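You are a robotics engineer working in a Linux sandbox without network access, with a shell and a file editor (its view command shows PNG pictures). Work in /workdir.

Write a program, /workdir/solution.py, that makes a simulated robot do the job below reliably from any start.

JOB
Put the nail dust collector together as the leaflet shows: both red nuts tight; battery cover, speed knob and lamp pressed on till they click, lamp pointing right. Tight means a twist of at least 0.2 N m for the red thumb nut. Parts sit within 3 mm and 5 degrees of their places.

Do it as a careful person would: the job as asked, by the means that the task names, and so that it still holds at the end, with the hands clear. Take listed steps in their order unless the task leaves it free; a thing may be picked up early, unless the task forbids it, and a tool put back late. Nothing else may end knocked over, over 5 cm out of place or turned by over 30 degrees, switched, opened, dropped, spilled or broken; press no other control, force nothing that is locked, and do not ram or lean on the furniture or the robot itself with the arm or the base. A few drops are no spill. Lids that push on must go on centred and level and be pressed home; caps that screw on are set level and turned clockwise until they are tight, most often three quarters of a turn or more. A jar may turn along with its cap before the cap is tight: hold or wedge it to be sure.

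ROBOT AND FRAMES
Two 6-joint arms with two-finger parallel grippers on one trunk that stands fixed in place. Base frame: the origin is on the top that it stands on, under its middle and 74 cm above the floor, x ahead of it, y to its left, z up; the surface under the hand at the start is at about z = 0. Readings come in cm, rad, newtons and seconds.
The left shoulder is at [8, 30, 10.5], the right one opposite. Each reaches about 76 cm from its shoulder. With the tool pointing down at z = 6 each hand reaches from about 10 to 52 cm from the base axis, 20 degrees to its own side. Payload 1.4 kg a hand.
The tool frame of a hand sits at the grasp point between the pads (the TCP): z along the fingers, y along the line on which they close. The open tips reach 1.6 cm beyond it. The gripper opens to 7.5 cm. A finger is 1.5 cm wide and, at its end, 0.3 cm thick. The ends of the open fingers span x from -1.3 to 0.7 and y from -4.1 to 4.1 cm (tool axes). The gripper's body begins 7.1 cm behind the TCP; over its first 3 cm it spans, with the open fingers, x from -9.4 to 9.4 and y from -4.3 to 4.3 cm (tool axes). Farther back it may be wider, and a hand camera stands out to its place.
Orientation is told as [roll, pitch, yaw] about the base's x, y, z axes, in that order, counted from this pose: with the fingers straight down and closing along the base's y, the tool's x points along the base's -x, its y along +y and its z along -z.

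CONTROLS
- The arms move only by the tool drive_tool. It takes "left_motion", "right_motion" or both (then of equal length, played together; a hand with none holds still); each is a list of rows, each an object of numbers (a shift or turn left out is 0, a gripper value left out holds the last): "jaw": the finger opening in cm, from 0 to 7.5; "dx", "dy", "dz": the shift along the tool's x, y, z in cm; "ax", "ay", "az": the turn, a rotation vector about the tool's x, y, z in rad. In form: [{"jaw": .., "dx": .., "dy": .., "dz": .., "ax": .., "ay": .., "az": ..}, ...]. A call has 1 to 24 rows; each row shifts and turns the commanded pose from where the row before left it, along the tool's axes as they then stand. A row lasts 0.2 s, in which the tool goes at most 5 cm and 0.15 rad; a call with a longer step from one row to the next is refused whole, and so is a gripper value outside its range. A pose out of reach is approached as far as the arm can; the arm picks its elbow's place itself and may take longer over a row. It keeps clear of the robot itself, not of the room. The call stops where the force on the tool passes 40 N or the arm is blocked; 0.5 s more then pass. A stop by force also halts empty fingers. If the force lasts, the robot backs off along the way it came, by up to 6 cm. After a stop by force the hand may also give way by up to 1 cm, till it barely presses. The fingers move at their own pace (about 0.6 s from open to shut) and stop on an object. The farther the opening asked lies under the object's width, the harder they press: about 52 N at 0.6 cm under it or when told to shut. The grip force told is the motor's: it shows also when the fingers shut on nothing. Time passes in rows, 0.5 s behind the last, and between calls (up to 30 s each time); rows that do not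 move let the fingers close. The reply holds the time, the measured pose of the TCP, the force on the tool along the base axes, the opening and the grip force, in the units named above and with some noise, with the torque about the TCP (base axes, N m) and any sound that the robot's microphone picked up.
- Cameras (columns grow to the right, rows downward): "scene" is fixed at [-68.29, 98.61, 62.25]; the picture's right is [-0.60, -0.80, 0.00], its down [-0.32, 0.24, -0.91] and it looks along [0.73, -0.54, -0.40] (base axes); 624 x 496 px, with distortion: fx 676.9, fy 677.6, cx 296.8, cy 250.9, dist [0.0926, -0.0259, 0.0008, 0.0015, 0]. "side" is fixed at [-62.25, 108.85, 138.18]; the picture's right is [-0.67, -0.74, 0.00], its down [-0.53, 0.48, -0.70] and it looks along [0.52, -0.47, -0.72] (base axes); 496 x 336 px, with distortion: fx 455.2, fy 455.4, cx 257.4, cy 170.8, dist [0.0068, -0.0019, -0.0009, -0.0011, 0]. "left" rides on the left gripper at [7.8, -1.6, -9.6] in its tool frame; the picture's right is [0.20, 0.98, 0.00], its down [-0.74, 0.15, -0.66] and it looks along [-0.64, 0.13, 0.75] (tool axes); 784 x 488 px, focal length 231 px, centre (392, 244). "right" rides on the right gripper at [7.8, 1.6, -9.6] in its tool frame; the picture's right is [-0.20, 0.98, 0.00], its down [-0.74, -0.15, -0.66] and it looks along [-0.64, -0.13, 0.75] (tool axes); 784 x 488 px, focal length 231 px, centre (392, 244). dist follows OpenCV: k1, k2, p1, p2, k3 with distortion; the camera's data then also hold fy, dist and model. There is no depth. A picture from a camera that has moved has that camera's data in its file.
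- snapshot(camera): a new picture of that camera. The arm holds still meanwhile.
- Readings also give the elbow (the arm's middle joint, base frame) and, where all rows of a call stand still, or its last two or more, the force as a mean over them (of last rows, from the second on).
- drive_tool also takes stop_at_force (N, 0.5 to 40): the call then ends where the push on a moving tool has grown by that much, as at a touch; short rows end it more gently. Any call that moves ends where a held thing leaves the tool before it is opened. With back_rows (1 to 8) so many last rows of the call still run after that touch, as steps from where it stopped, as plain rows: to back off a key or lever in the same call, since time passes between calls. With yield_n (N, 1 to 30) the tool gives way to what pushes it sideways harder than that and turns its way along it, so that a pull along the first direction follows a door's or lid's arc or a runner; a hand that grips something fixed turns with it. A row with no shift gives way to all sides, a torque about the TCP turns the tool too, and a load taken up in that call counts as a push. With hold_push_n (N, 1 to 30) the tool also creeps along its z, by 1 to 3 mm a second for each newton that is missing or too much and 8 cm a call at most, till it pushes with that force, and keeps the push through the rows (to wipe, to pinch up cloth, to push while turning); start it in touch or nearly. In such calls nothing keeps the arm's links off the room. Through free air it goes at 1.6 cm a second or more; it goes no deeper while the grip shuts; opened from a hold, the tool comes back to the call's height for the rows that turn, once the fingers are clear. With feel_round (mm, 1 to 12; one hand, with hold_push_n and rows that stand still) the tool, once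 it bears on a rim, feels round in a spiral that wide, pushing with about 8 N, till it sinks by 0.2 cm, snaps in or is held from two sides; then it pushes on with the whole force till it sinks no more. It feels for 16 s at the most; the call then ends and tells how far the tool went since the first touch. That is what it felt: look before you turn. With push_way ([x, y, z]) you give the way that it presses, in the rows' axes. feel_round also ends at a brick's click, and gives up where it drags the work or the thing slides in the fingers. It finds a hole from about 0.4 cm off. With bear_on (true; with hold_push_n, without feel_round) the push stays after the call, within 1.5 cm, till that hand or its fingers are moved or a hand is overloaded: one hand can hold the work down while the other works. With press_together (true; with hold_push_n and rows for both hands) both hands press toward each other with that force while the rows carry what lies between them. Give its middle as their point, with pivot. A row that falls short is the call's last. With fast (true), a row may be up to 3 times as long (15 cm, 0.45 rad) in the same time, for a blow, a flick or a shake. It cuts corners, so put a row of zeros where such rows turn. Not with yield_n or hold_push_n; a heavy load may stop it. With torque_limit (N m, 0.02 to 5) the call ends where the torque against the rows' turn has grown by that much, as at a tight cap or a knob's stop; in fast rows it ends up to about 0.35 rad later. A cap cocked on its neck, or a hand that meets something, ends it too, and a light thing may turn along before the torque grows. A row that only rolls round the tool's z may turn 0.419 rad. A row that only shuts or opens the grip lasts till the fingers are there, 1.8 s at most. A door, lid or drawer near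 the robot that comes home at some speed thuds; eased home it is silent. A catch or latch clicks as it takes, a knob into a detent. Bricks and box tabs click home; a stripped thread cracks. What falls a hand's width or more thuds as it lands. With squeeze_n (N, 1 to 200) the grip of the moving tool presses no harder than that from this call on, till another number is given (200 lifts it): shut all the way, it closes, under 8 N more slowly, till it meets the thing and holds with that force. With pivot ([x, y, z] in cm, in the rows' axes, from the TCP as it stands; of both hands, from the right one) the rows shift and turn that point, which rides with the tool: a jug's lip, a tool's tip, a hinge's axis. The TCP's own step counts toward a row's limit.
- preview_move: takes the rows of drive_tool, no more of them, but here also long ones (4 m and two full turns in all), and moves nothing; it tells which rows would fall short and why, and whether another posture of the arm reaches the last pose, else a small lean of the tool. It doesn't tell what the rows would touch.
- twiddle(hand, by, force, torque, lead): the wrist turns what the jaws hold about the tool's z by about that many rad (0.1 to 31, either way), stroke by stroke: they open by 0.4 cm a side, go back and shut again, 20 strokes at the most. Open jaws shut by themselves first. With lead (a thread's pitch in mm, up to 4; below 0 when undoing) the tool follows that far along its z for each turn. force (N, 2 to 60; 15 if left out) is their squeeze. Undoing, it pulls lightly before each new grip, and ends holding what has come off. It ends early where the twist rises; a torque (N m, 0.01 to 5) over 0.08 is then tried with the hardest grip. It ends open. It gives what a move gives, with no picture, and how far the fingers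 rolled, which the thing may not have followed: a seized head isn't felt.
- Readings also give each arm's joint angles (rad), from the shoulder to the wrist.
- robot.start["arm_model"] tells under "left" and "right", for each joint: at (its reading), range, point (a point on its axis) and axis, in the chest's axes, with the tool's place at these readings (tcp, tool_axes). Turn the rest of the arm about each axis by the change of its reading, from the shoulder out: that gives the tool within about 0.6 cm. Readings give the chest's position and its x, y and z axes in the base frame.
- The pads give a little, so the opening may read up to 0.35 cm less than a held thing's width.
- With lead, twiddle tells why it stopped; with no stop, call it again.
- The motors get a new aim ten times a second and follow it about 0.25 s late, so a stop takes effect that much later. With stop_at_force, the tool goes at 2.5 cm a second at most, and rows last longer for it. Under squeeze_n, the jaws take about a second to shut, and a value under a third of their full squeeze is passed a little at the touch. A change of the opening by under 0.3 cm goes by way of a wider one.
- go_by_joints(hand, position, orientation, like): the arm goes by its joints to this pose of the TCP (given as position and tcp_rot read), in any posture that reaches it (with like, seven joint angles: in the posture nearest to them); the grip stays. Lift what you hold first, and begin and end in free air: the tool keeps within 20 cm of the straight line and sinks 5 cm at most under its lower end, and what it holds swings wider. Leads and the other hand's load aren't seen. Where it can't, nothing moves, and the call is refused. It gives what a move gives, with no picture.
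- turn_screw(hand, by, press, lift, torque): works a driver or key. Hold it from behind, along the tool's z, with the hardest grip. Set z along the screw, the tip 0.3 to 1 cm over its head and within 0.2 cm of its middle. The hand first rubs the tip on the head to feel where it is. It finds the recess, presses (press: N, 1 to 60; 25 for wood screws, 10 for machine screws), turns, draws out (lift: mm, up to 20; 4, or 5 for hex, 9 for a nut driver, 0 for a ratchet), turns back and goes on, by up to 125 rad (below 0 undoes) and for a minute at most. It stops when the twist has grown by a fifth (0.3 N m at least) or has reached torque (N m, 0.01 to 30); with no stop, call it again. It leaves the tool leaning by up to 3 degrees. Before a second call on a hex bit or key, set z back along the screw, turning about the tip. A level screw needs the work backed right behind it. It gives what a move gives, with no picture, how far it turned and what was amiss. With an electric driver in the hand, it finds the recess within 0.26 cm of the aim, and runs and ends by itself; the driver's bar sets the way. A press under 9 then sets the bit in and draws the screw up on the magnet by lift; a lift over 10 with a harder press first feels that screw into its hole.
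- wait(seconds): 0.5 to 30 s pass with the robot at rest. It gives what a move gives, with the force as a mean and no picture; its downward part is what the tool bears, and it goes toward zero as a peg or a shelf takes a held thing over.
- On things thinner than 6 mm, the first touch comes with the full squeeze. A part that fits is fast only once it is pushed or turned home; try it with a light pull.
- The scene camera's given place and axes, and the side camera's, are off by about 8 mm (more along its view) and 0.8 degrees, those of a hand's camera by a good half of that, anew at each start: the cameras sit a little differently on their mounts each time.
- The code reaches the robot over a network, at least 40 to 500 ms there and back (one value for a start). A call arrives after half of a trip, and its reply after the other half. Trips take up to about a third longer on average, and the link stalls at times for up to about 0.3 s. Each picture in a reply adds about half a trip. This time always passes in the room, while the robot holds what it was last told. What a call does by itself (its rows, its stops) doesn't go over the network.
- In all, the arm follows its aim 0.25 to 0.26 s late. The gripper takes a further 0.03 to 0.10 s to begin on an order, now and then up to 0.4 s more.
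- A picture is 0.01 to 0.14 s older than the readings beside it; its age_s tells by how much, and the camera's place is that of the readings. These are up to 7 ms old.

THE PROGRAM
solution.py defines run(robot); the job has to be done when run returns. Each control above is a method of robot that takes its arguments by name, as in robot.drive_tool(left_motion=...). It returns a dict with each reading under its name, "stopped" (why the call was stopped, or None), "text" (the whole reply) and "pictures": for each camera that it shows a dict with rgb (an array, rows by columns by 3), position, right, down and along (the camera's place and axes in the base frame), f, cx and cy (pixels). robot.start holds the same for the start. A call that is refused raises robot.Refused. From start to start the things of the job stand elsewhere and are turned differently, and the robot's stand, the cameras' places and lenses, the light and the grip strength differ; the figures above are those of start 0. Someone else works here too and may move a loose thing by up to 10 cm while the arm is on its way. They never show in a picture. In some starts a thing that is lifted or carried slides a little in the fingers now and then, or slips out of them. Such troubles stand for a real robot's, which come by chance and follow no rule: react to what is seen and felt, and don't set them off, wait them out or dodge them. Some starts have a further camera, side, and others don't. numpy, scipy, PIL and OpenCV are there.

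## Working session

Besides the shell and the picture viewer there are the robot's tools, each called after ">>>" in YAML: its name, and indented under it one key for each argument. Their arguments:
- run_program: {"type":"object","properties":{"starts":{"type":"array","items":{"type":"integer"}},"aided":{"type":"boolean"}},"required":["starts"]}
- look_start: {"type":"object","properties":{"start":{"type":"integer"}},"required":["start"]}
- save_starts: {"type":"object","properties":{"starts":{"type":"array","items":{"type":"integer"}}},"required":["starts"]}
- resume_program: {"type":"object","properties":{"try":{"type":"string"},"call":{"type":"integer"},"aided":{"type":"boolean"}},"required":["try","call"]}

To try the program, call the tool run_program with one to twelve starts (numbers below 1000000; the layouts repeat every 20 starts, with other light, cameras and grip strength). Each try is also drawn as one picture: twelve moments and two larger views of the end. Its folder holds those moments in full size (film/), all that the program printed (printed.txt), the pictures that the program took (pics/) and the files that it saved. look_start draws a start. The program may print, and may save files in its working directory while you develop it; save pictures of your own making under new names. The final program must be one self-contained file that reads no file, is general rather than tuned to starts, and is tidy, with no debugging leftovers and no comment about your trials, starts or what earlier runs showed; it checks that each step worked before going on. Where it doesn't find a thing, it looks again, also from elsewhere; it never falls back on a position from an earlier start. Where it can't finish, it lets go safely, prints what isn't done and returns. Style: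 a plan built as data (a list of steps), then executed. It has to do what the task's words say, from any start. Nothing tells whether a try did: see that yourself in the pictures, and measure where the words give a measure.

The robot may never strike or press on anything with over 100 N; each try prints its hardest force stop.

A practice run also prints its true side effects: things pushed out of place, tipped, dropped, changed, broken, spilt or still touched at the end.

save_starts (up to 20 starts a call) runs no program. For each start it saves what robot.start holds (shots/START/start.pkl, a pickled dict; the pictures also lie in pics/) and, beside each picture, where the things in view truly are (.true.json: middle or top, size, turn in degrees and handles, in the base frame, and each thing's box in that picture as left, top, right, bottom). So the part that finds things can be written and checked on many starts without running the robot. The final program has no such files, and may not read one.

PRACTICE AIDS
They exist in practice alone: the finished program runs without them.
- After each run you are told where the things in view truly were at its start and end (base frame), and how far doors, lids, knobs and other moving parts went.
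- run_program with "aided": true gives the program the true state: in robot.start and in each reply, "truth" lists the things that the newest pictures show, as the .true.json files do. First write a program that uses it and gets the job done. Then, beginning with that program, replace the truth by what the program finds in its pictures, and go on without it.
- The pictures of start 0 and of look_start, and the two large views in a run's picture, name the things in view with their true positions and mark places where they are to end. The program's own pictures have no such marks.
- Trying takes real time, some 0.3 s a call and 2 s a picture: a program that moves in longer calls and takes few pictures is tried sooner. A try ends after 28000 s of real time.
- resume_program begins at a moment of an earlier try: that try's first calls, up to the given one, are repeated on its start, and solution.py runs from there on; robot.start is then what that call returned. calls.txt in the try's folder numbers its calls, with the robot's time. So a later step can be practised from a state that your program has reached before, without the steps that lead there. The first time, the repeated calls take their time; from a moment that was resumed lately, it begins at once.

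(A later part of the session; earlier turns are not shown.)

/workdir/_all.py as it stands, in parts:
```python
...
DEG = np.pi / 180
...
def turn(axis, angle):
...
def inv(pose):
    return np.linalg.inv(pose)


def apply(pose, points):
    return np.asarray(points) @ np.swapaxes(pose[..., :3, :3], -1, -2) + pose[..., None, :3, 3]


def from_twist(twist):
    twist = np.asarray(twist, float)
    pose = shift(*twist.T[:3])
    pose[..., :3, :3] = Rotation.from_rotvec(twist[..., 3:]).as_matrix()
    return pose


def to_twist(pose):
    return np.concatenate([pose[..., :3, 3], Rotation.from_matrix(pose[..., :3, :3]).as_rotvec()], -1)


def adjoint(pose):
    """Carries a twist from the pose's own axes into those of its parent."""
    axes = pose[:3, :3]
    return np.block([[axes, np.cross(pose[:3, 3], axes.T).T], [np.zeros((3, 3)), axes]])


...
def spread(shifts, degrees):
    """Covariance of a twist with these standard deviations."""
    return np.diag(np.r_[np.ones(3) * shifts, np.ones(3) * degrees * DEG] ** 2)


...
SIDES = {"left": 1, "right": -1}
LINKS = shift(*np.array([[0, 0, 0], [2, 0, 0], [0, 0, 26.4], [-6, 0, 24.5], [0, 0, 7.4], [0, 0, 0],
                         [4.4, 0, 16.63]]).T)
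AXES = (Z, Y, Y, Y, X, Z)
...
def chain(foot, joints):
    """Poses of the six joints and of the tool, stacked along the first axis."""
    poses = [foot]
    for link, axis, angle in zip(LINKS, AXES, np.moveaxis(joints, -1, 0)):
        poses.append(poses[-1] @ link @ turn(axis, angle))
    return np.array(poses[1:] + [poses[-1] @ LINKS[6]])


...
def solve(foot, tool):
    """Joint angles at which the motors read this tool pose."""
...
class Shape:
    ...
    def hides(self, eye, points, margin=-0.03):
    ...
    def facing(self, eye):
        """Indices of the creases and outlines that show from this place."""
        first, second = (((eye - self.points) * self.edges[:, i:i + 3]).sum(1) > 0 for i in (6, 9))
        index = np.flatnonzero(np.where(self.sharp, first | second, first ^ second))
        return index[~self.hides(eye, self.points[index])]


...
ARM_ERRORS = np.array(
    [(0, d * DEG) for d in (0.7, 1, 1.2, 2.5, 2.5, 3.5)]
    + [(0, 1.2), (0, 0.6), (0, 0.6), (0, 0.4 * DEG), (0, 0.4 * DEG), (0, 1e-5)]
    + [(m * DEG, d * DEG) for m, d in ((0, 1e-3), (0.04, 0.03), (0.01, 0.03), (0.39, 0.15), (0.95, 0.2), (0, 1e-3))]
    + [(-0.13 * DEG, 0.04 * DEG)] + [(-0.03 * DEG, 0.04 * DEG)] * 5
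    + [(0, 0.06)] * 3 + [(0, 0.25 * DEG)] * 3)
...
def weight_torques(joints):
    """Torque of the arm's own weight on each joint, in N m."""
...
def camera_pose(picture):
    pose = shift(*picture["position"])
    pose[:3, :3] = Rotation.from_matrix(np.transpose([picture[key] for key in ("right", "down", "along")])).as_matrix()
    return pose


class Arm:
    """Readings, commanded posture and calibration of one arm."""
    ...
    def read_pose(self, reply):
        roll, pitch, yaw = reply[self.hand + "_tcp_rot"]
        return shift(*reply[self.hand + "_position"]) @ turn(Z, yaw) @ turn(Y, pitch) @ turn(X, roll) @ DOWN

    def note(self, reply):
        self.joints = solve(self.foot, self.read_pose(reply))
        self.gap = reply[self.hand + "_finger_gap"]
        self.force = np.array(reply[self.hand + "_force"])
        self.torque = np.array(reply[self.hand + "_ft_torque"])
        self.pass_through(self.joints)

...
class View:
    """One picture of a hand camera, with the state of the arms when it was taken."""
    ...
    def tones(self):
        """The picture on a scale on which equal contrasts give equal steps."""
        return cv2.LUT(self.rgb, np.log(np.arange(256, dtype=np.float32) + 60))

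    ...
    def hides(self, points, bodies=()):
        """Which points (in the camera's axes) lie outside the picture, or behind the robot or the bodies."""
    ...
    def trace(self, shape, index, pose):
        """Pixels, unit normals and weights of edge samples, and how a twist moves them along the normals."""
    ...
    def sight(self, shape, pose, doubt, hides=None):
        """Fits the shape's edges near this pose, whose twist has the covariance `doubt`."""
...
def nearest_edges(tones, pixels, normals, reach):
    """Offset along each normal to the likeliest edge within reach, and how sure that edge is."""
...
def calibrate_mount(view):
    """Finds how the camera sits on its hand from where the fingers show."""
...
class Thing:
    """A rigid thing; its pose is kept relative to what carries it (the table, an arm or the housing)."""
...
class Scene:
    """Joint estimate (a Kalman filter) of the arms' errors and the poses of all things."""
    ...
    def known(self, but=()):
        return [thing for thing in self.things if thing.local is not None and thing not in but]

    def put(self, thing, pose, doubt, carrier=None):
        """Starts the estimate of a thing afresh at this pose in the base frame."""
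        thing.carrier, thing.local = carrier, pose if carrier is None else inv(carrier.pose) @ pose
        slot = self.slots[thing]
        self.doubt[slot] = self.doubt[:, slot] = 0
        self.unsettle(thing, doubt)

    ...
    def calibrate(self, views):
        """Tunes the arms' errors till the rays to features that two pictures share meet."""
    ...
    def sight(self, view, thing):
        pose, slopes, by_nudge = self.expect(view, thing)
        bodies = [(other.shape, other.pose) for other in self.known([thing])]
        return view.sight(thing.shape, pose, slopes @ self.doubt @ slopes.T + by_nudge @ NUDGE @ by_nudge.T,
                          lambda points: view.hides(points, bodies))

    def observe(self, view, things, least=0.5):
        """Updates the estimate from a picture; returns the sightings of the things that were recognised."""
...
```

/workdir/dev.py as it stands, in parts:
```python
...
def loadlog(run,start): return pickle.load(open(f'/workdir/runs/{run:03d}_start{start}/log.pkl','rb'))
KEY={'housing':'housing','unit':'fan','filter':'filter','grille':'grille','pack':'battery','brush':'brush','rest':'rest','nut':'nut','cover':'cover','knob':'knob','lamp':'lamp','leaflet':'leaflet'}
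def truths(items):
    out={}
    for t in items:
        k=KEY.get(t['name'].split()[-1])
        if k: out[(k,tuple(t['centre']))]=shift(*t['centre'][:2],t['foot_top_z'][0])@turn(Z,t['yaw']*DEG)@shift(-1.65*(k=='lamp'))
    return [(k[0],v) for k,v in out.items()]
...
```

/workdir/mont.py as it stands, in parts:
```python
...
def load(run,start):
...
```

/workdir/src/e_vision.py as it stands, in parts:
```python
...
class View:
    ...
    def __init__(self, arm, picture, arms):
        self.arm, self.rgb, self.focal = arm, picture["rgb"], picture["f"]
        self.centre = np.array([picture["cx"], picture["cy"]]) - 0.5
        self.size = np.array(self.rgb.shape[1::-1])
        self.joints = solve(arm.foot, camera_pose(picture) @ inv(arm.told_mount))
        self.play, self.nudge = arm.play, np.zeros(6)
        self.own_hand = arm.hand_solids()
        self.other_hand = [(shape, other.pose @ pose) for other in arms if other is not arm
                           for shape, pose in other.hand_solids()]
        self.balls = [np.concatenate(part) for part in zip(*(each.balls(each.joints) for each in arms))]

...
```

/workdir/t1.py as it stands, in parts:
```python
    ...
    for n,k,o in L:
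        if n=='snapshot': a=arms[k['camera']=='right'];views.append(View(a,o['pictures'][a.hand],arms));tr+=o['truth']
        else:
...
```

View /workdir/v/a.png

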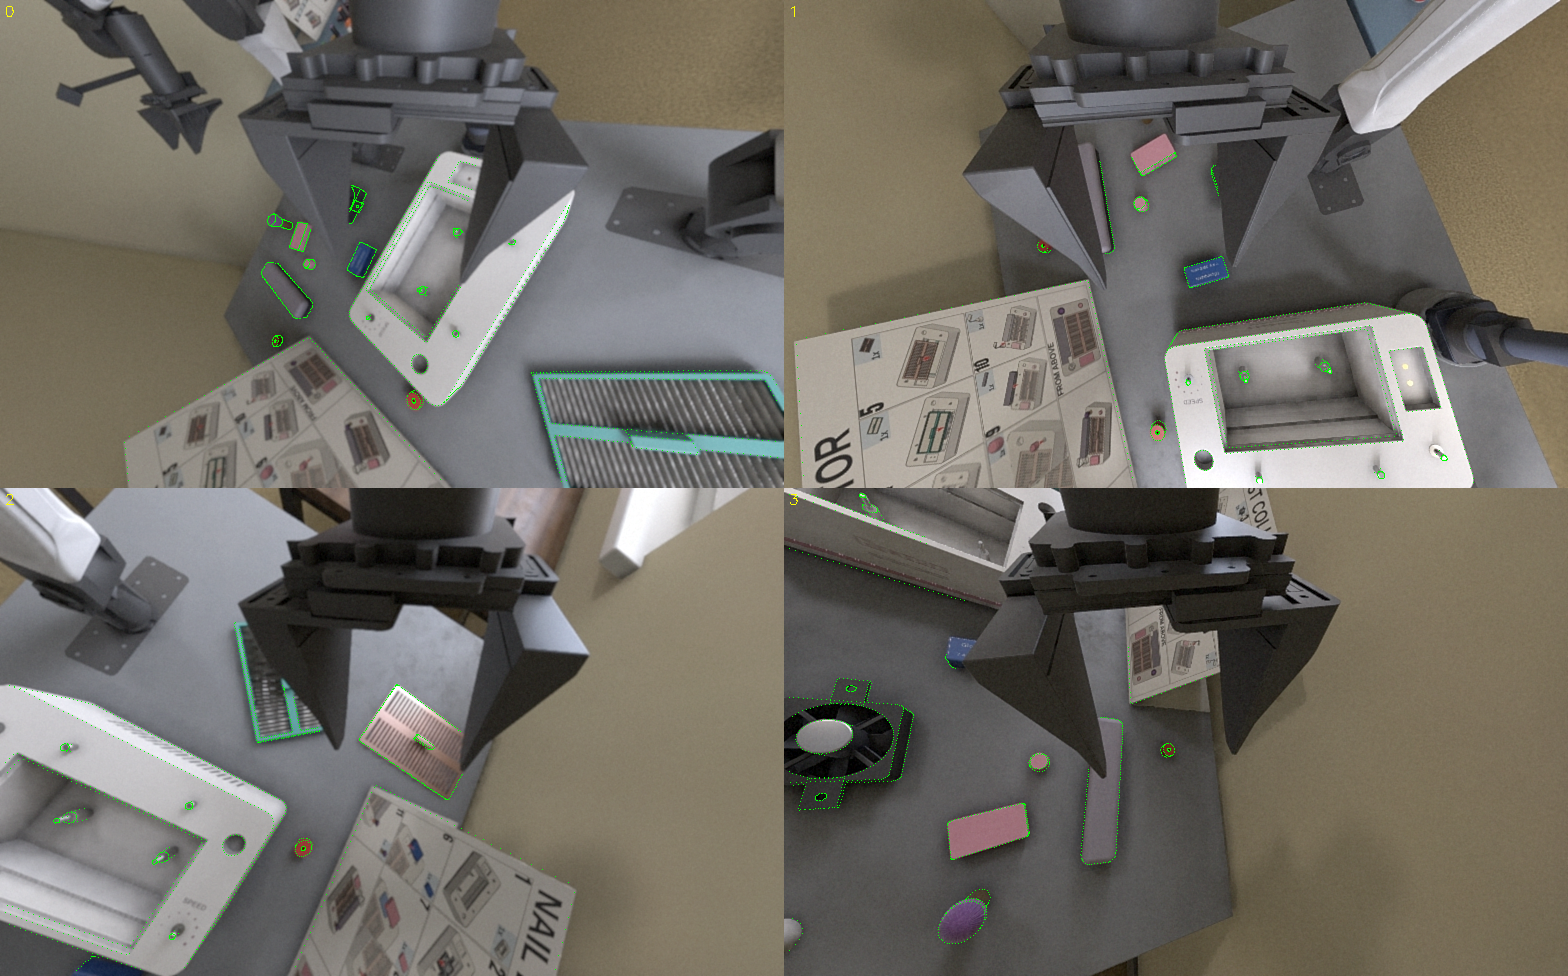

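```bash
cd /workdir && cat > t2.py <<'EOF'
from dev import *
SH={k:getattr(A,k+'_shape')() for k in KEY.values()}
def normal10(sc,v,th):
    pose=inv(v.camera)@th.pose;s=sc.sight(v,th)
    if not s or s.match<.6: return None
    T=pose@from_twist(s.twist);sh=th.shape;i=sh.facing(inv(T)[:3,3]);i=i[~v.hides(apply(T,sh.points[i]),[(o.shape,o.pose) for o in sc.known([th])])]
    if len(i)<12: return None
    px,n,l,J=v.trace(sh,i,T);r,w=nearest_edges(cv2.GaussianBlur(v.tones(),(0,0),.7),px,n,2.5);w=.4*l*w/(1+(3*r/2.5)**2)**2
    d=px-v.centre;dn=(d*n).sum(1);r=r+J@s.twist;J=np.c_[J,dn,n,dn*(d**2).sum(1)/v.focal**2]
    return J.T@(J*w[:,None]),J.T@(w*r)
for run,st in [(7,s) for s in map(int,sys.argv[1:])]:
    S,L=loadlog(run,st);arms=[Arm(h,S) for h in SIDES];views=[];tr=list(S['truth'])
    if st==9:
        for r in (4,6): L=L+[e[:3] for e in pickle.load(open(f'runs/00{r}_start9/log.pkl','rb'))]
    for n,k,o in L:
        if n=='snapshot':
            a=arms[k['camera']=='right'];v=View(a,o['pictures'][a.hand],arms);tr+=o['truth'] if len(views)<26 else []
            if abs(v.joints-a.joints).max()<.004 and a.gap>7.4: views.append(v)
        else:
            for a in arms: a.note(o)
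    for a in arms:
        v=View(a,dict(S['pictures'][a.hand],rgb=np.median([v.rgb for v in views[:26] if v.arm is a],0).astype(np.uint8)),arms);a.gap=7.5;s=calibrate_mount(v)
    tr=truths(tr);things=[Thing(k,SH[k]) for k,_ in tr];sc=Scene(arms,things);sc.calibrate(views[:26])
    for th,(k,P) in zip(things,tr): sc.put(th,P,spread([.05,.05,.01],[.01,.01,.3]))
    T=[t for t in things if t.name!='leaflet']
    for v in views+views: sc.observe(v,T)
    rec=[]
    for v in views:
        sc.observe(v,T);rec.append(dict(k=arms.index(v.arm),q=v.joints,play=v.play,tool=v.tool,m=[(j,t.pose,*e) for j,t in enumerate(things) if t in T for e in [normal10(sc,v,t)] if e]))
    pickle.dump((arms,tr,rec),open(f'/tmp/ba{st}.pkl','wb'));print(st,len(views))
EOF
(python t2.py 0 1 2 3 4 5 6 & python t2.py 7 8 9; wait)
cat > t3.py <<'EOF'
from dev import *
names=['zero']*6+['foot']*6+['sag']*6+['slack']*6+['tool']*6+sum([[f'l{i}']*6 for i in range(1,6)],[])+['scale']*6+['lens']*4
def model(a,q,play,e):
    z,f,s,sl,t=np.split(e[...,:30],5,-1);qq=q+z+s*weight_torques(q)+sl*play+e[...,60:66]*(q-[0,.44,1.3,1.4,0,0]);T=a.foot@from_twist(f)
    for j in range(6):
        T=T@LINKS[j]
        if j: T=T@from_twist(e[...,24+6*j:30+6*j])
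        T=T@turn(AXES[j],qq[...,j])
    return T@LINKS[6]@from_twist(t)
N=70;U=np.r_[[DEG]*6,[1,1,1,DEG,DEG,DEG],[DEG]*12,[1,1,1,DEG,DEG,DEG]*6,[.01]*6,.01,1,1,.01]
def build(st,NU):
    arms,tr,rec=pickle.load(open(f'/tmp/ba{st}.pkl','rb'));n=2*N+6*len(tr);H=np.zeros((n,n));b=np.zeros(n)
    for r in rec:
        if not r['m']: continue
        a=arms[r['k']];e0=np.r_[a.errors,np.zeros(40)];T0=model(a,r['q'],r['play'],e0);Jt=to_twist(inv(T0)@model(a,r['q'],r['play'],e0+1e-6*np.eye(N))).T/1e-6;d0=to_twist(inv(r['tool'])@T0)-Jt@e0
        Hh=np.zeros((n+6,n+6));bb=np.zeros(n+6);Hh[n:,n:]=inv(NU)
        for j,P,L,eta in r['m']:
            G=-adjoint(inv(P)@r['tool']);J=np.zeros((10,n+6));o=r['k']*N;J[:6,o:o+N]=G@Jt;J[6:,o+66:o+70]=np.eye(4);J[:6,2*N+6*j:2*N+6*j+6]=np.eye(6);J[:6,n:]=G
            c=np.r_[G@d0+to_twist(inv(P)@tr[j][1]),0,0,0,0];Hh+=J.T@L@J;bb+=J.T@(eta-L@c)
        K=Hh[:n,n:]@inv(Hh[n:,n:]);H+=Hh[:n,:n]-K@Hh[n:,:n];b+=bb[:n]-K@bb[n:]
    m=2*N;H[m:,m:]+=block_diag(*[inv(spread(.05,[.1,.1,.3]))]*len(tr));K=H[:m,m:]@inv(H[m:,m:]);u=np.r_[U,U]
    return (H[:m,:m]-K@H[m:,:m])*np.outer(u,u),(b[:m]-K@b[m:])*u
D=[build(s,spread(.03,.06)) for s in range(10)]
mu=np.r_[ARM_ERRORS[:,0]/U[:30],np.zeros(40)];sd=np.r_[ARM_ERRORS[:,1]/U[:30],[.15]*30,[.3]*6,.5,1,1,.3]
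for it in range(300):
    E=[];V=[];HH=np.diag(1/np.r_[[.1]*6,[.3]*6,[1]*12,[.2]*36,[.5]*6,1,1,1,1]**2);bb=-HH@mu
    W=np.diag(np.r_[sd,sd]**-2.);I2=np.vstack([np.eye(N)]*2)
    for H,b in D:
        C=inv(H+W);x=C@(b-H@np.r_[mu,mu]);E+=[x[:N],x[N:]];V+=[np.diag(C)[:N],np.diag(C)[N:]];HH+=I2.T@(W@C@H)@I2;bb+=I2.T@W@x
    E=np.array(E);mu=mu+np.linalg.solve(HH,bb)
    if it>2: sd=np.maximum(np.sqrt((E**2).sum(0)/np.maximum((1-np.array(V)/sd**2).sum(0),1e-9)),1e-3)
for i in range(0,N,6): print(names[i].ljust(6),mu[i:i+6],sd[i:i+6])
print((E+mu)[:,list(range(12))+[66,67,68,69]])
EOF
python t3.py
```

```text
0 14
1 9
2 12
3 11
4 13
5 13
6 10
7 7
8 9
9 97
zero   [ 0.00  0.04  0.01  0.01  0.00 -0.01] [ 0.26  0.22  0.30  1.86  1.18  2.17]
foot   [ 0.15 -0.04 -0.12 -0.11 -0.84  0.03] [ 0.71  0.29  0.11  0.16  0.26  0.00]
sag    [ 0.00 -0.03  0.11  0.40 -0.07  0.00] [ 0.00  0.00  0.00  0.09  0.00  0.00]
slack  [-0.12 -0.03 -0.02 -0.02 -0.00 -0.01] [ 0.01  0.00  0.01  0.00  0.01  0.02]
tool   [ 0.09  0.02 -0.11 -0.02 -0.11 -0.05] [ 0.07  0.00  0.00  0.22  0.17  0.80]
l1     [ 0.01  0.01 -0.06  0.19  0.15  0.02] [ 0.00  0.01  0.08  0.22  0.03  0.04]
l2     [ 0.21  0.01 -0.02 -0.08  0.05 -0.07] [ 0.00  0.01  0.11  0.00  0.04  0.00]
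l3     [ 0.07  0.01 -0.15 -0.11  0.04 -0.02] [ 0.00  0.01  0.08  0.00  0.11  0.00]
l4     [ 0.01  0.01  0.06  0.02  0.04  0.03] [ 0.00  0.01  0.00  0.07  0.00  0.14]
l5     [ 0.01 -0.04 -0.11  0.02 -0.03 -0.05] [ 0.00  0.03  0.00  0.07  0.00  0.09]
scale  [ 0.09  0.85 -0.09  0.06 -0.91 -0.02] [ 0.09  0.00  0.00  0.00  0.10  0.00]
lens   [-0.01 -0.28  0.35 -0.05] [ 0.08  0.35  0.61  0.04]
[[ 0.03  0.00  0.02 -0.04  0.25 -1.88  0.18 -0.06 -0.13  0.09 -1.10  0.03 -0.01 -0.61  1.54 -0.02]
 [-0.18  0.10  0.13 -1.38 -0.81 -0.98 -0.41  0.06 -0.08 -0.22 -0.96  0.03  0.02 -0.39 -0.02 -0.05]
 [-0.02  0.03  0.02 -0.91  0.13 -1.17 -0.14 -0.13 -0.13 -0.10 -0.84  0.03  0.03 -0.12 -0.45 -0.04]
 [ 0.02  0.27  0.33  1.57 -0.30  0.22  0.89  0.02 -0.07 -0.24 -1.04  0.03 -0.03  0.16  0.76 -0.07]
 [-0.19 -0.07 -0.12  0.56 -0.31 -1.78  0.27  0.10 -0.06 -0.11 -0.86  0.03 -0.02 -0.40  0.09 -0.05]
 [-0.23 -0.09 -0.40 -0.72 -1.96 -0.82 -0.40 -0.25 -0.13 -0.36 -0.88  0.03 -0.01 -0.23  0.57 -0.06]
 [-0.03  0.01  0.06  4.80  1.17 -0.44  1.03 -0.31 -0.11 -0.10 -0.83  0.03 -0.01 -0.24  0.21 -0.05]
 [-0.08 -0.32 -0.37 -2.19 -0.37 -0.02 -0.98  0.12 -0.13 -0.14 -0.66  0.03  0.06 -0.52  0.17 -0.05]
 [ 0.22  0.09  0.02 -3.02  1.02 -0.00 -1.11 -0.02 -0.18  0.10 -1.12  0.03 -0.10 -0.09  0.60 -0.11]
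 [-0.21  0.05  0.10  0.77 -0.80  1.00  0.42 -0.03 -0.11 -0.29 -0.87  0.03  0.02 -0.41  0.36 -0.04]
 [ 0.12  0.12  0.17  1.41  1.05 -1.83  0.67  0.02 -0.15 -0.06 -0.94  0.03  0.06  0.05  0.71 -0.03]
 [ 0.41  0.05  0.05 -1.90  2.04 -0.39 -0.59  0.34 -0.03 -0.07 -0.79  0.03 -0.03 -0.02  0.44 -0.04]
 [-0.33  0.20  0.02  1.23 -2.65 -0.45  0.93 -0.70 -0.15  0.03 -0.97  0.03 -0.00 -0.49  1.68 -0.05]
 [ 0.09  0.07  0.25  0.44  0.69 -0.16  0.40  0.40 -0.10 -0.20 -0.97  0.03 -0.03 -0.17  0.19 -0.07]
 [ 0.27  0.06 -0.08 -1.14  1.43 -4.58 -0.33  0.47 -0.14  0.08 -0.79  0.03  0.03 -0.74 -0.15 -0.04]
 [ 0.37  0.03 -0.20  0.68  1.18  0.01  0.50  0.14 -0.05  0.04 -0.49  0.03 -0.02 -0.44 -0.15 -0.04]
 [-0.10 -0.04 -0.08 -0.43 -0.79  2.64  0.01 -0.46 -0.10 -0.18 -0.52  0.03  0.06 -0.87  0.13 -0.06]
 [ 0.19  0.15  0.07 -0.29  1.01  3.36  0.07 -0.02 -0.08 -0.25 -0.79  0.03 -0.03  0.08  0.16 -0.07]
 [-0.07 -0.26  0.06  0.10 -0.50 -3.56  0.47 -0.14 -0.12 -0.05 -0.47  0.03 -0.08  0.05 -0.09 -0.09]
 [-0.15  0.48  0.32  3.88 -0.86  4.61  1.87 -0.37 -0.35 -0.24 -1.50  0.03 -0.01 -0.15  0.34 -0.02]]
```

```bash
cd /workdir && cat > t4.py <<'EOF'
from dev import *
S,L=loadlog(7,7);arms=[Arm(h,S) for h in SIDES]
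def qread(h,j):
    s=-SIDES[h];return np.array([s*j[0],j[1],j[3],j[4],s*(j[5]-np.pi/2),s*j[6]])
for n,k,o in L:
    if n=='snapshot':
        a=arms[k['camera']=='right'];p=o['pictures'][a.hand];v=View(a,p,arms)
        if a.hand=='left': print(a.hand,a.joints,(v.joints-a.joints)/DEG,(qread(a.hand,last[a.hand+'_joint angles'])-a.joints)/DEG,to_twist(inv(a.read_pose(last))@camera_pose(p)@inv(a.told_mount))/[1,1,1,DEG,DEG,DEG],p['age_s'])
    else:
        last=o
        for a in arms: a.note(o)
EOF
python t4.py
```

```text
left [-0.00  0.10  1.32  1.42  0.00 -0.00] [-0.08 -0.02 -0.08  0.07 -0.06 -0.18] [ 0.00 -0.03  0.03 -0.03  0.02 -0.00] [-0.00 -0.04 -0.04 -0.04 -0.03 -0.11] 0.042
left [-1.10 -0.20  1.71  1.48  0.00  0.01] [-0.35 -0.18 -0.06  0.05 -0.08 -0.44] [ 0.07  0.07 -0.05 -0.00  0.02  0.02] [ 0.02 -0.14 -0.08 -0.02 -0.18 -0.09] 0.031
left [-1.30 -0.26  1.57  1.44 -0.55  1.57] [-0.41 -0.52  0.39  0.06  0.10 -0.38] [-0.05 -0.05 -0.00 -0.01  0.06 -0.02] [-0.15 -0.17 -0.13 -0.25 -0.26 -0.08] 0.042
left [-0.65 -0.26  1.57  1.45 -0.56  1.56] [-0.10 -0.50  0.26  0.15  0.24 -0.11] [ 0.02  0.00 -0.07  0.09 -0.01  0.00] [-0.04 -0.20 -0.11 -0.13 -0.28 -0.08] 0.028
left [-0.01 -0.26  1.56  1.45 -0.56  1.56] [ 0.12 -0.44  0.42 -0.08  0.24  0.08] [ 0.02 -0.06  0.12 -0.04 -0.03  0.01] [-0.00 -0.19  0.01 -0.03 -0.20 -0.07] 0.041
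left [ 0.65 -0.27  1.58  1.44 -0.55  1.58] [ 0.25 -0.21  0.12 -0.01  0.30  0.21] [-0.03  0.04 -0.18  0.12  0.05 -0.13] [ 0.04 -0.10  0.01  0.03 -0.21 -0.04] 0.047
left [ 1.30 -0.27  1.58  1.43 -0.55  1.58] [ 0.14 -0.30  0.40 -0.32  0.15  0.30] [-0.03 -0.14  0.11 -0.08  0.03  0.11] [-0.00 -0.07  0.05 -0.12 -0.09  0.08] 0.043
left [ 1.10 -0.20  1.71  1.48 -0.01  0.00] [-0.08  0.22 -0.21 -0.01 -0.16 -0.19] [-0.03  0.04  0.06  0.03 -0.05 -0.08] [-0.10  0.01 -0.00 -0.15 -0.00 -0.11] 0.02
left [ 1.40  0.27  1.03  1.43  0.54 -1.56] [ 0.19  0.73 -1.24  0.87 -0.14  0.26] [ 0.00 -0.01  0.14 -0.12 -0.06 -0.05] [-0.16 -0.13 -0.05 -0.22 -0.21 -0.07] 0.046
left [ 0.80  0.27  1.04  1.42  0.55 -1.57] [ 0.24  0.59 -1.07  0.85 -0.03  0.28] [-0.06 -0.07  0.01 -0.14  0.01 -0.07] [-0.14 -0.09 -0.10 -0.21 -0.13 -0.10] 0.041
left [ 0.20  0.27  1.03  1.43  0.55 -1.57] [ 0.27  0.34 -0.66  0.71 -0.00  0.28] [ 0.06 -0.08  0.04  0.05 -0.05  0.05] [-0.15 -0.01 -0.11 -0.20 -0.11 -0.14] 0.027
left [-0.40  0.26  1.06  1.41  0.55 -1.57] [ 0.16  0.27 -0.55  0.58  0.05  0.18] [ 0.00  0.07 -0.11  0.14  0.01 -0.01] [-0.06 -0.01 -0.09 -0.18 -0.02 -0.11] 0.036
left [-0.99  0.26  1.05  1.42  0.56 -1.56] [ 0.06  0.14 -0.38  0.44 -0.02  0.08] [-0.01  0.10 -0.11  0.09 -0.03  0.02] [-0.01  0.02 -0.07 -0.15 -0.04 -0.07] 0.038
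```

```bash
cd /workdir && sed -i 's/        self.joints = solve(arm.foot, camera_pose(picture) @ inv(arm.told_mount))/        self.joints = arm.joints/' src/e_vision.py && python t1.py 1 2 3 9 && (python t2.py 0 1 2 3 4 5 6 & python t2.py 7 8 9; wait); python t3.py
```

```text
shapes 0.1386551856994629
1 [(np.float64(0.81), array([-0.35,  0.13,  0.39])), (np.float64(0.81), array([-0.46, -0.10,  0.68]))] t 0.4 4.4
  t 6.0 {'housing': (21, 0.87), 'fan': (15, 0.75), 'filter': (13, 0.92), 'grille': (11, 0.85), 'battery': (12, 0.86), 'brush': (13, 0.73), 'rest': (16, 0.93), 'nut': (18, 0.89), 'cover': (15, 0.92), 'knob': (13, 0.89), 'lamp': (12, 0.76)}
  cam change [ 0.41  0.34  0.49  1.01  0.65  0.70] nudge [ 0.05  0.04  0.03  0.08  0.09  0.08] pos err [ 0.15  0.06  0.41  0.38  0.09  0.11  0.22  0.17  0.15  0.15  0.07  0.15  0.00]
   [-0.15 -0.45 -0.21 -0.37  0.21 -1.32] [-0.15 -0.01 -0.43] [-0.03 -0.52] [ 0.04  0.01  0.33  1.03] [-0.15 -0.01 -0.02 -0.02 -0.04 -0.03]
   [-0.17  0.08  1.17  1.19 -0.52 -1.09] [ 0.90  0.07  0.15] [-0.18 -1.01] [ 0.05  0.01  0.37  0.97] [-0.15 -0.03 -0.02 -0.02 -0.03 -0.02]
2 [(np.float64(0.79), array([-0.66,  0.22,  0.01])), (np.float64(0.84), array([ 0.20, -0.22, -0.07]))] t 0.3 3.3
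  t 5.0 {'housing': (20, 0.85), 'fan': (14, 0.74), 'filter': (16, 0.9), 'grille': (15, 0.86), 'battery': (6, 0.88), 'brush': (7, 0.73), 'rest': (8, 0.91), 'nut': (12, 0.89), 'cover': (9, 0.8), 'knob': (13, 0.81), 'lamp': (9, 0.79)}
  cam change [ 1.07  1.61  1.43  1.67  1.60  1.60] nudge [ 0.09  0.07  0.09  0.16  0.19  0.16] pos err [ 0.17  0.03  0.27  0.29  0.06  0.15  0.15  0.13  0.09  0.03  0.07  0.06  0.00]
   [-0.64 -0.14  0.42  0.40 -0.47 -3.11] [ 0.03  0.09 -0.09] [-0.04 -0.86] [ 0.05  0.01  0.32  1.06] [-0.10 -0.01 -0.01 -0.02 -0.02 -0.02]
   [-0.84 -0.40  0.35 -0.90 -2.58 -0.96] [-0.38 -0.28 -0.20] [-0.38 -0.87] [ 0.05  0.01  0.35  1.08] [-0.12 -0.02 -0.02 -0.03 -0.01 -0.01]
3 [(np.float64(0.85), array([ 0.58, -0.12, -0.21])), (np.float64(0.8), array([ 0.64,  0.11, -0.19]))] t 0.3 3.5
  t 5.5 {'housing': (21, 0.88), 'fan': (14, 0.77), 'filter': (17, 0.91), 'grille': (13, 0.91), 'battery': (10, 0.79), 'brush': (10, 0.74), 'rest': (13, 0.94), 'nut': (24, 0.89), 'cover': (13, 0.9), 'knob': (11, 0.83), 'lamp': (9, 0.78)}
  cam change [ 0.56  0.44  0.53  1.21  1.14  1.02] nudge [ 0.04  0.05  0.03  0.09  0.09  0.10] pos err [ 0.19  0.13  0.33  0.44  0.15  0.13  0.20  0.06  0.13  0.10  0.05  0.23  0.00]
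   [-0.07  0.25  0.96  4.80  0.68  0.57] [ 2.18  0.02 -0.41] [ 0.26 -1.19] [ 0.04  0.01  0.35  1.03] [-0.12 -0.03  0.00 -0.01 -0.03  0.02]
   [-0.34 -0.16 -0.30 -2.03 -0.60  0.07] [-0.97  0.13 -0.19] [-0.09 -0.68] [ 0.04  0.01  0.35  0.97] [-0.11 -0.03 -0.02 -0.01 -0.03 -0.03]
9 [(np.float64(0.74), array([ 0.38,  0.25, -0.45])), (np.float64(0.81), array([-0.14, -0.37, -0.19]))] t 0.3 4.0
  t 6.3 {'housing': (21, 0.84), 'fan': (13, 0.8), 'filter': (16, 0.85), 'grille': (13, 0.82), 'battery': (15, 0.82), 'brush': (8, 0.71), 'rest': (14, 0.92), 'nut': (20, 0.82), 'cover': (13, 0.87), 'knob': (12, 0.82), 'lamp': (7, 0.73)}
  cam change [ 0.78  0.65  0.95  1.22  1.19  0.89] nudge [ 0.04  0.06  0.04  0.10  0.11  0.10] pos err [ 0.21  0.09  0.36  0.37  0.06  0.22  0.23  0.28  0.21  0.10  0.20  0.20  0.00]
   [-0.07 -0.53 -0.27  0.78 -0.47 -4.50] [ 0.21 -0.18 -0.42] [ 0.03 -0.25] [ 0.04  0.01  0.41  1.02] [-0.14 -0.02 -0.04 -0.01 -0.02 -0.00]
   [-0.09  0.07  1.11  3.67 -0.87  5.18] [ 1.80 -0.37 -0.35] [-0.31 -1.43] [ 0.07  0.01  0.34  1.01] [-0.13 -0.01 -0.04 -0.02 -0.02 -0.00]
0 26
1 26
2 26
3 26
4 26
5 26
6 26
7 26
8 26
9 172
zero   [ 0.01  0.08  0.02  0.01 -0.00 -0.01] [ 0.07  0.23  0.34  1.87  1.17  2.46]
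foot   [ 0.20 -0.01 -0.03 -0.03 -0.86  0.05] [ 0.83  0.30  0.09  0.22  0.26  0.00]
sag    [-0.00 -0.11  0.16  0.73 -0.06 -0.00] [ 0.00  0.00  0.00  0.00  0.00  0.00]
slack  [-0.12 -0.02 -0.01 -0.01 -0.01 -0.00] [ 0.02  0.02  0.02  0.00  0.00  0.02]
tool   [ 0.04  0.03 -0.08 -0.05 -0.07 -0.05] [ 0.10  0.00  0.00  0.17  0.11  0.57]
l1     [-0.09  0.00 -0.02  0.01  0.34  0.02] [ 0.24  0.01  0.06  0.16  0.03  0.25]
l2     [ 0.59  0.00 -0.20 -0.05  0.07 -0.15] [ 0.00  0.01  0.09  0.02  0.04  0.00]
l3     [ 0.13  0.00 -0.20 -0.03  0.04 -0.02] [ 0.00  0.01  0.00  0.06  0.11  0.00]
l4     [ 0.02  0.00  0.09 -0.01  0.03  0.03] [ 0.00  0.01  0.00  0.07  0.08  0.04]
l5     [ 0.02 -0.01 -0.08 -0.01 -0.00 -0.05] [ 0.00  0.00  0.00  0.07  0.00  0.11]
scale  [ 0.11  2.08  0.50  0.54 -0.89 -0.04] [ 0.09  0.43  0.00  0.00  0.00  0.02]
lens   [-0.06  0.10  0.22 -0.09] [ 0.12  0.24  0.38  0.06]
[[ 0.03  0.10  0.12 -0.30  0.55 -1.91  0.26 -0.07 -0.04  0.07 -1.05  0.05 -0.21  0.09  0.54 -0.13]
 [-0.01  0.05  0.04 -1.07 -0.85 -1.14 -0.44  0.14  0.00 -0.24 -0.98  0.05 -0.03 -0.20 -0.28 -0.05]
 [-0.01  0.02 -0.42 -1.02 -0.03 -1.17 -0.12 -0.05 -0.06  0.08 -0.54  0.05 -0.10  0.38  0.40 -0.15]
 [ 0.01  0.32  0.30  1.74 -0.36 -1.32  0.92  0.07 -0.00 -0.23 -1.10  0.05 -0.05  0.04  0.02 -0.03]
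 [ 0.01  0.25 -0.16  0.62 -0.19 -2.65  0.28 -0.30 -0.07  0.23 -1.10  0.05 -0.04  0.21 -0.16 -0.16]
 [-0.03  0.04 -0.21 -0.69 -2.10 -1.16 -0.38 -0.23 -0.03 -0.34 -0.97  0.05  0.02 -0.20  0.53 -0.04]
 [ 0.01  0.32  0.76  4.49  0.68  1.39  2.34  0.00 -0.06  0.42 -1.16  0.05  0.20  0.47  0.75 -0.17]
 [-0.02 -0.12 -0.25 -2.25 -0.52 -0.59 -0.94  0.19 -0.01 -0.16 -0.75  0.05 -0.04 -0.35  0.03 -0.05]
 [ 0.03  0.12  0.08 -3.34  1.16  1.11 -1.08 -0.18  0.02  0.26 -0.97  0.05 -0.19  0.15  0.50 -0.15]
 [-0.02 -0.01  0.03  1.04 -1.04  0.71  0.46 -0.01  0.00 -0.31 -0.74  0.05 -0.04 -0.02  0.18 -0.05]
 [ 0.02  0.24 -0.12  1.39  1.14 -1.56  0.90  0.11 -0.08  0.10 -0.85  0.05 -0.20  0.46  0.42 -0.14]
 [ 0.03  0.09 -0.01 -1.83  1.96 -1.36 -0.53  0.45  0.04 -0.01 -0.76  0.05 -0.05  0.09  0.09 -0.04]
 [-0.02  0.20 -0.06  1.13 -2.57  0.61  0.94 -0.64 -0.05  0.00 -0.79  0.05 -0.11  0.16  0.87 -0.14]
 [ 0.01  0.19  0.28  0.53  0.70 -0.86  0.43  0.47 -0.03 -0.31 -1.15  0.05 -0.17  0.02 -0.48 -0.10]
 [ 0.01 -0.01 -0.25 -1.44  1.16 -5.88 -0.32  0.44 -0.04  0.27 -0.70  0.05  0.03  0.29  0.34 -0.13]
 [ 0.03  0.20  0.02  0.45  1.30  0.11  0.39  0.35  0.04 -0.09 -0.73  0.05 -0.03  0.27 -0.11 -0.02]
 [-0.01 -0.02 -0.15 -0.49 -0.99  3.42  0.15 -0.55  0.04 -0.01 -0.61  0.05 -0.02  0.17  0.61 -0.13]
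 [ 0.02  0.03 -0.00 -0.09  0.87  3.20  0.19  0.10  0.01 -0.28 -0.72  0.05 -0.16  0.06 -0.19 -0.08]
 [-0.00 -0.40  0.01  0.48 -0.49 -3.98  0.33 -0.12 -0.05  0.07 -0.50  0.05 -0.16  0.03  0.00 -0.05]
 [ 0.00  0.51  0.53  3.93 -0.86  4.59  1.85 -0.35 -0.19 -0.24 -1.58  0.05  0.08 -0.12  0.34  0.01]]
```

```bash
cd /workdir && cat > t3.py <<'EOF'
from dev import *
def feats(q):
    P=chain(np.eye(4),q);g=np.array([0,0,-1.]);F=[]
    for j in range(1,6):
        ax=P[j][:3,AXES[j]]
        for l,c,nm in ((1,Z,'up'),(2,Z,'fz'),(2,X,'fx'),(3,Z,'wz'),(3,X,'wx'),(4,Z,'tz'),(5,X,'tx')):
            if l>=j: v=np.zeros(6);v[j]=np.cross(P[l][:3,c],g)@ax;F.append((f'{j+1}{nm}',v))
    t=weight_torques(q)
    for j in (3,4): v=np.zeros(6);v[j]=np.tanh(t[j]/.1);F.append((f'{j+1}sgn',v))
    return F
FN=[n for n,_ in feats(np.zeros(6))];NF=len(FN)
names=['zero']*6+['foot']*6+['sag']*6+['slack']*6+['tool']*6+sum([[f'l{i}']*6 for i in range(1,6)],[])+['scale']*6+['lens']*4
def model(a,q,play,e):
    z,f,s,sl,t=np.split(e[...,:30],5,-1);qq=q+z+s*weight_torques(q)+sl*play+e[...,60:66]*(q-[0,.44,1.3,1.4,0,0])+e[...,70:]@np.array([v for _,v in feats(q)]);T=a.foot@from_twist(f)
    for j in range(6):
        T=T@LINKS[j]
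        if j: T=T@from_twist(e[...,24+6*j:30+6*j])
        T=T@turn(AXES[j],qq[...,j])
    return T@LINKS[6]@from_twist(t)
N=70+NF;U=np.r_[[DEG]*6,[1,1,1,DEG,DEG,DEG],[DEG]*12,[1,1,1,DEG,DEG,DEG]*6,[.01]*6,.01,1,1,.01,[DEG]*NF]
def build(st,NU):
    arms,tr,rec=pickle.load(open(f'/tmp/ba{st}.pkl','rb'));n=2*N+6*len(tr);H=np.zeros((n,n));b=np.zeros(n)
    for r in rec:
        if not r['m']: continue
        a=arms[r['k']];e0=np.r_[a.errors,np.zeros(N-30)];T0=model(a,r['q'],r['play'],e0);Jt=to_twist(inv(T0)@model(a,r['q'],r['play'],e0+1e-6*np.eye(N))).T/1e-6;d0=to_twist(inv(r['tool'])@T0)-Jt@e0
        Hh=np.zeros((n+6,n+6));bb=np.zeros(n+6);Hh[n:,n:]=inv(NU)
        for j,P,L,eta in r['m']:
            G=-adjoint(inv(P)@r['tool']);J=np.zeros((10,n+6));o=r['k']*N;J[:6,o:o+N]=G@Jt;J[6:,o+66:o+70]=np.eye(4);J[:6,2*N+6*j:2*N+6*j+6]=np.eye(6);J[:6,n:]=G
            c=np.r_[G@d0+to_twist(inv(P)@tr[j][1]),0,0,0,0];Hh+=J.T@L@J;bb+=J.T@(eta-L@c)
        K=Hh[:n,n:]@inv(Hh[n:,n:]);H+=Hh[:n,:n]-K@Hh[n:,:n];b+=bb[:n]-K@bb[n:]
    m=2*N;H[m:,m:]+=block_diag(*[inv(spread(.05,[.1,.1,.3]))]*len(tr));K=H[:m,m:]@inv(H[m:,m:]);u=np.r_[U,U]
    return (H[:m,:m]-K@H[m:,:m])*np.outer(u,u),(b[:m]-K@b[m:])*u
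D=[build(s,spread(.03,.06)) for s in range(10)]
def fit(tag,free,vary):
    mu=np.zeros(N);sd=np.r_[ARM_ERRORS[:,1]/U[:30],[.15*vary+1e-3]*30,[1e-3]*6,.1,.3,.3,.1,[1e-3]*NF];fix=sd<2e-3
    pm=np.full(N,1e-3);pm[[1,2,6,8,10,*range(18,30)]]=1;pm[free]=1
    for it in range(25):
        E=[];V=[];HH=np.diag(pm**-2);bb=-HH@mu;W=np.diag(np.r_[sd,sd]**-2.);I2=np.vstack([np.eye(N)]*2);ll=0;m=I2@mu
        for H,b in D:
            C=inv(H+W);x=C@(b-H@m);E+=[x[:N],x[N:]];V+=[np.diag(C)[:N],np.diag(C)[N:]];HH+=I2.T@(W@C@H)@I2;bb+=I2.T@W@x
            ll+=m@b-m@H@m/2+x@(b-H@m)/2+np.linalg.slogdet(C@W)[1]/2
        E=np.array(E);mu=mu+np.linalg.solve(HH,bb)
        if it>2: sd=np.where(fix,sd,np.maximum(np.sqrt((E**2).sum(0)/np.maximum((1-np.array(V)/sd**2).sum(0),1e-9)),1e-3))
    print(tag,round(ll))
    for i in range(0,66,6):
        if abs(mu[i:i+6]).max()+sd[i:i+6].max()>.01: print(' ',names[i].ljust(6),mu[i:i+6],sd[i:i+6])
    if 70 in free: print({k:round(float(x),2) for k,x in zip(FN,mu[70:])})
fit('sag',[13,14,15,16],0);fit('sag vary',[13,14,15,16],1);fit('feat',list(range(70,N)),1);fit('sag+links',[13,14,15,16,30,36,38,42,44,48,50],1)
EOF
python t3.py
```

```text
sag 947911
  zero   [-0.00  0.22 -0.26  0.00 -0.00 -0.00] [ 0.31  0.32  0.69  1.95  1.27  2.36]
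  foot   [ 0.25 -0.00 -0.69 -0.00 -0.91 -0.00] [ 0.81  0.30  0.32  0.20  0.26  0.00]
  sag    [-0.00  0.03 -0.00  0.26  0.87 -0.00] [ 0.00  0.02  0.00  0.15  0.09  0.00]
  slack  [-0.11 -0.03 -0.02 -0.01 -0.02  0.02] [ 0.02  0.01  0.02  0.00  0.03  0.03]
  tool   [ 0.11  0.02 -0.30 -0.03 -0.06 -0.41] [ 0.08  0.03  0.10  0.17  0.11  0.64]
sag vary 948184
  zero   [-0.00  0.49 -0.19  0.00 -0.00 -0.00] [ 0.28  0.32  0.34  1.84  1.19  2.44]
  foot   [ 0.25 -0.00 -0.36 -0.00 -0.90 -0.00] [ 0.81  0.30  0.07  0.21  0.25  0.00]
  sag    [-0.00  0.01  0.05  0.43  0.96 -0.00] [ 0.00  0.03  0.00  0.03  0.00  0.00]
  slack  [-0.10 -0.03 -0.01 -0.01 -0.02  0.02] [ 0.02  0.01  0.02  0.01  0.03  0.03]
  tool   [ 0.07  0.01 -0.22 -0.05 -0.05 -0.42] [ 0.10  0.02  0.02  0.17  0.11  0.46]
  l1     [-0.00 -0.00 -0.00 -0.00  0.00 -0.00] [ 0.30  0.02  0.02  0.12  0.05  0.05]
  l2     [ 0.00 -0.00 -0.00 -0.00 -0.00 -0.00] [ 0.01  0.02  0.10  0.05  0.04  0.13]
  l3     [ 0.00 -0.00 -0.00 -0.00  0.00 -0.00] [ 0.00  0.02  0.14  0.08  0.11  0.00]
  l4     [ 0.00 -0.00  0.00 -0.00 -0.00  0.00] [ 0.00  0.02  0.00  0.07  0.00  0.05]
  l5     [ 0.00 -0.00 -0.00 -0.00 -0.00 -0.00] [ 0.00  0.00  0.04  0.07  0.01  0.11]
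feat 948335
  zero   [-0.00  0.82 -0.87  0.00 -0.00 -0.00] [ 0.30  0.28  0.33  1.85  1.21  2.42]
  foot   [ 0.25 -0.00 -0.51 -0.00 -0.90 -0.00] [ 0.81  0.30  0.07  0.20  0.25  0.00]
  sag    [-0.00 -0.00  0.00  0.00  0.00 -0.00] [ 0.00  0.02  0.00  0.03  0.00  0.00]
  slack  [-0.11 -0.03 -0.01 -0.01 -0.02  0.02] [ 0.02  0.01  0.02  0.01  0.03  0.03]
  tool   [ 0.08  0.00 -0.19 -0.05  0.04 -0.42] [ 0.09  0.02  0.01  0.17  0.11  0.49]
  l1     [-0.00 -0.00 -0.00 -0.00  0.00  0.00] [ 0.23  0.02  0.02  0.11  0.04  0.05]
  l2     [ 0.00 -0.00 -0.00 -0.00 -0.00 -0.00] [ 0.00  0.02  0.11  0.05  0.04  0.15]
  l3     [ 0.00 -0.00 -0.00 -0.00  0.00 -0.00] [ 0.00  0.02  0.11  0.07  0.11  0.00]
  l4     [ 0.00 -0.00  0.00 -0.00 -0.00  0.00] [ 0.00  0.02  0.00  0.07  0.03  0.06]
  l5     [ 0.00 -0.00 -0.00 -0.00 -0.00 -0.00] [ 0.00  0.00  0.02  0.07  0.05  0.10]
{'2up': 0.11, '2fz': -0.11, '2fx': 0.47, '2wz': 0.53, '2wx': 0.27, '2tz': -0.64, '2tx': 0.02, '3fz': 0.44, '3fx': -0.46, '3wz': -0.93, '3wx': -0.07, '3tz': 1.13, '3tx': -0.05, '4wz': 0.61, '4wx': -0.25, '4tz': -0.17, '4tx': 0.2, '5tz': 0.33, '5tx': 0.15, '6tx': 0.05, '4sgn': 0.16, '5sgn': 0.09}
sag+links 948204
  zero   [ 0.00  0.21  0.14  0.00 -0.00 -0.00] [ 0.30  0.29  0.35  1.89  1.21  2.44]
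  foot   [ 0.25 -0.00 -0.10 -0.00 -0.90  0.00] [ 0.81  0.30  0.16  0.21  0.25  0.00]
  sag    [-0.00  0.01  0.04  0.44  0.95 -0.00] [ 0.00  0.02  0.00  0.02  0.00  0.00]
  slack  [-0.11 -0.02 -0.01 -0.01 -0.02  0.01] [ 0.02  0.01  0.02  0.01  0.03  0.03]
  tool   [ 0.04 -0.00 -0.17 -0.05 -0.05 -0.39] [ 0.10  0.03  0.00  0.17  0.11  0.49]
  l1     [-0.19 -0.00 -0.00 -0.00  0.00  0.00] [ 0.20  0.02  0.04  0.11  0.04  0.05]
  l2     [ 0.14 -0.00 -0.11 -0.00  0.00 -0.00] [ 0.00  0.02  0.06  0.04  0.04  0.15]
  l3     [ 0.11 -0.00 -0.12 -0.00  0.00 -0.00] [ 0.00  0.02  0.00  0.08  0.11  0.00]
  l4     [ 0.01 -0.00  0.01 -0.00  0.00  0.00] [ 0.00  0.02  0.00  0.07  0.00  0.05]
  l5     [ 0.00 -0.00 -0.00 -0.00 -0.00 -0.00] [ 0.00  0.00  0.00  0.07  0.01  0.11]
```

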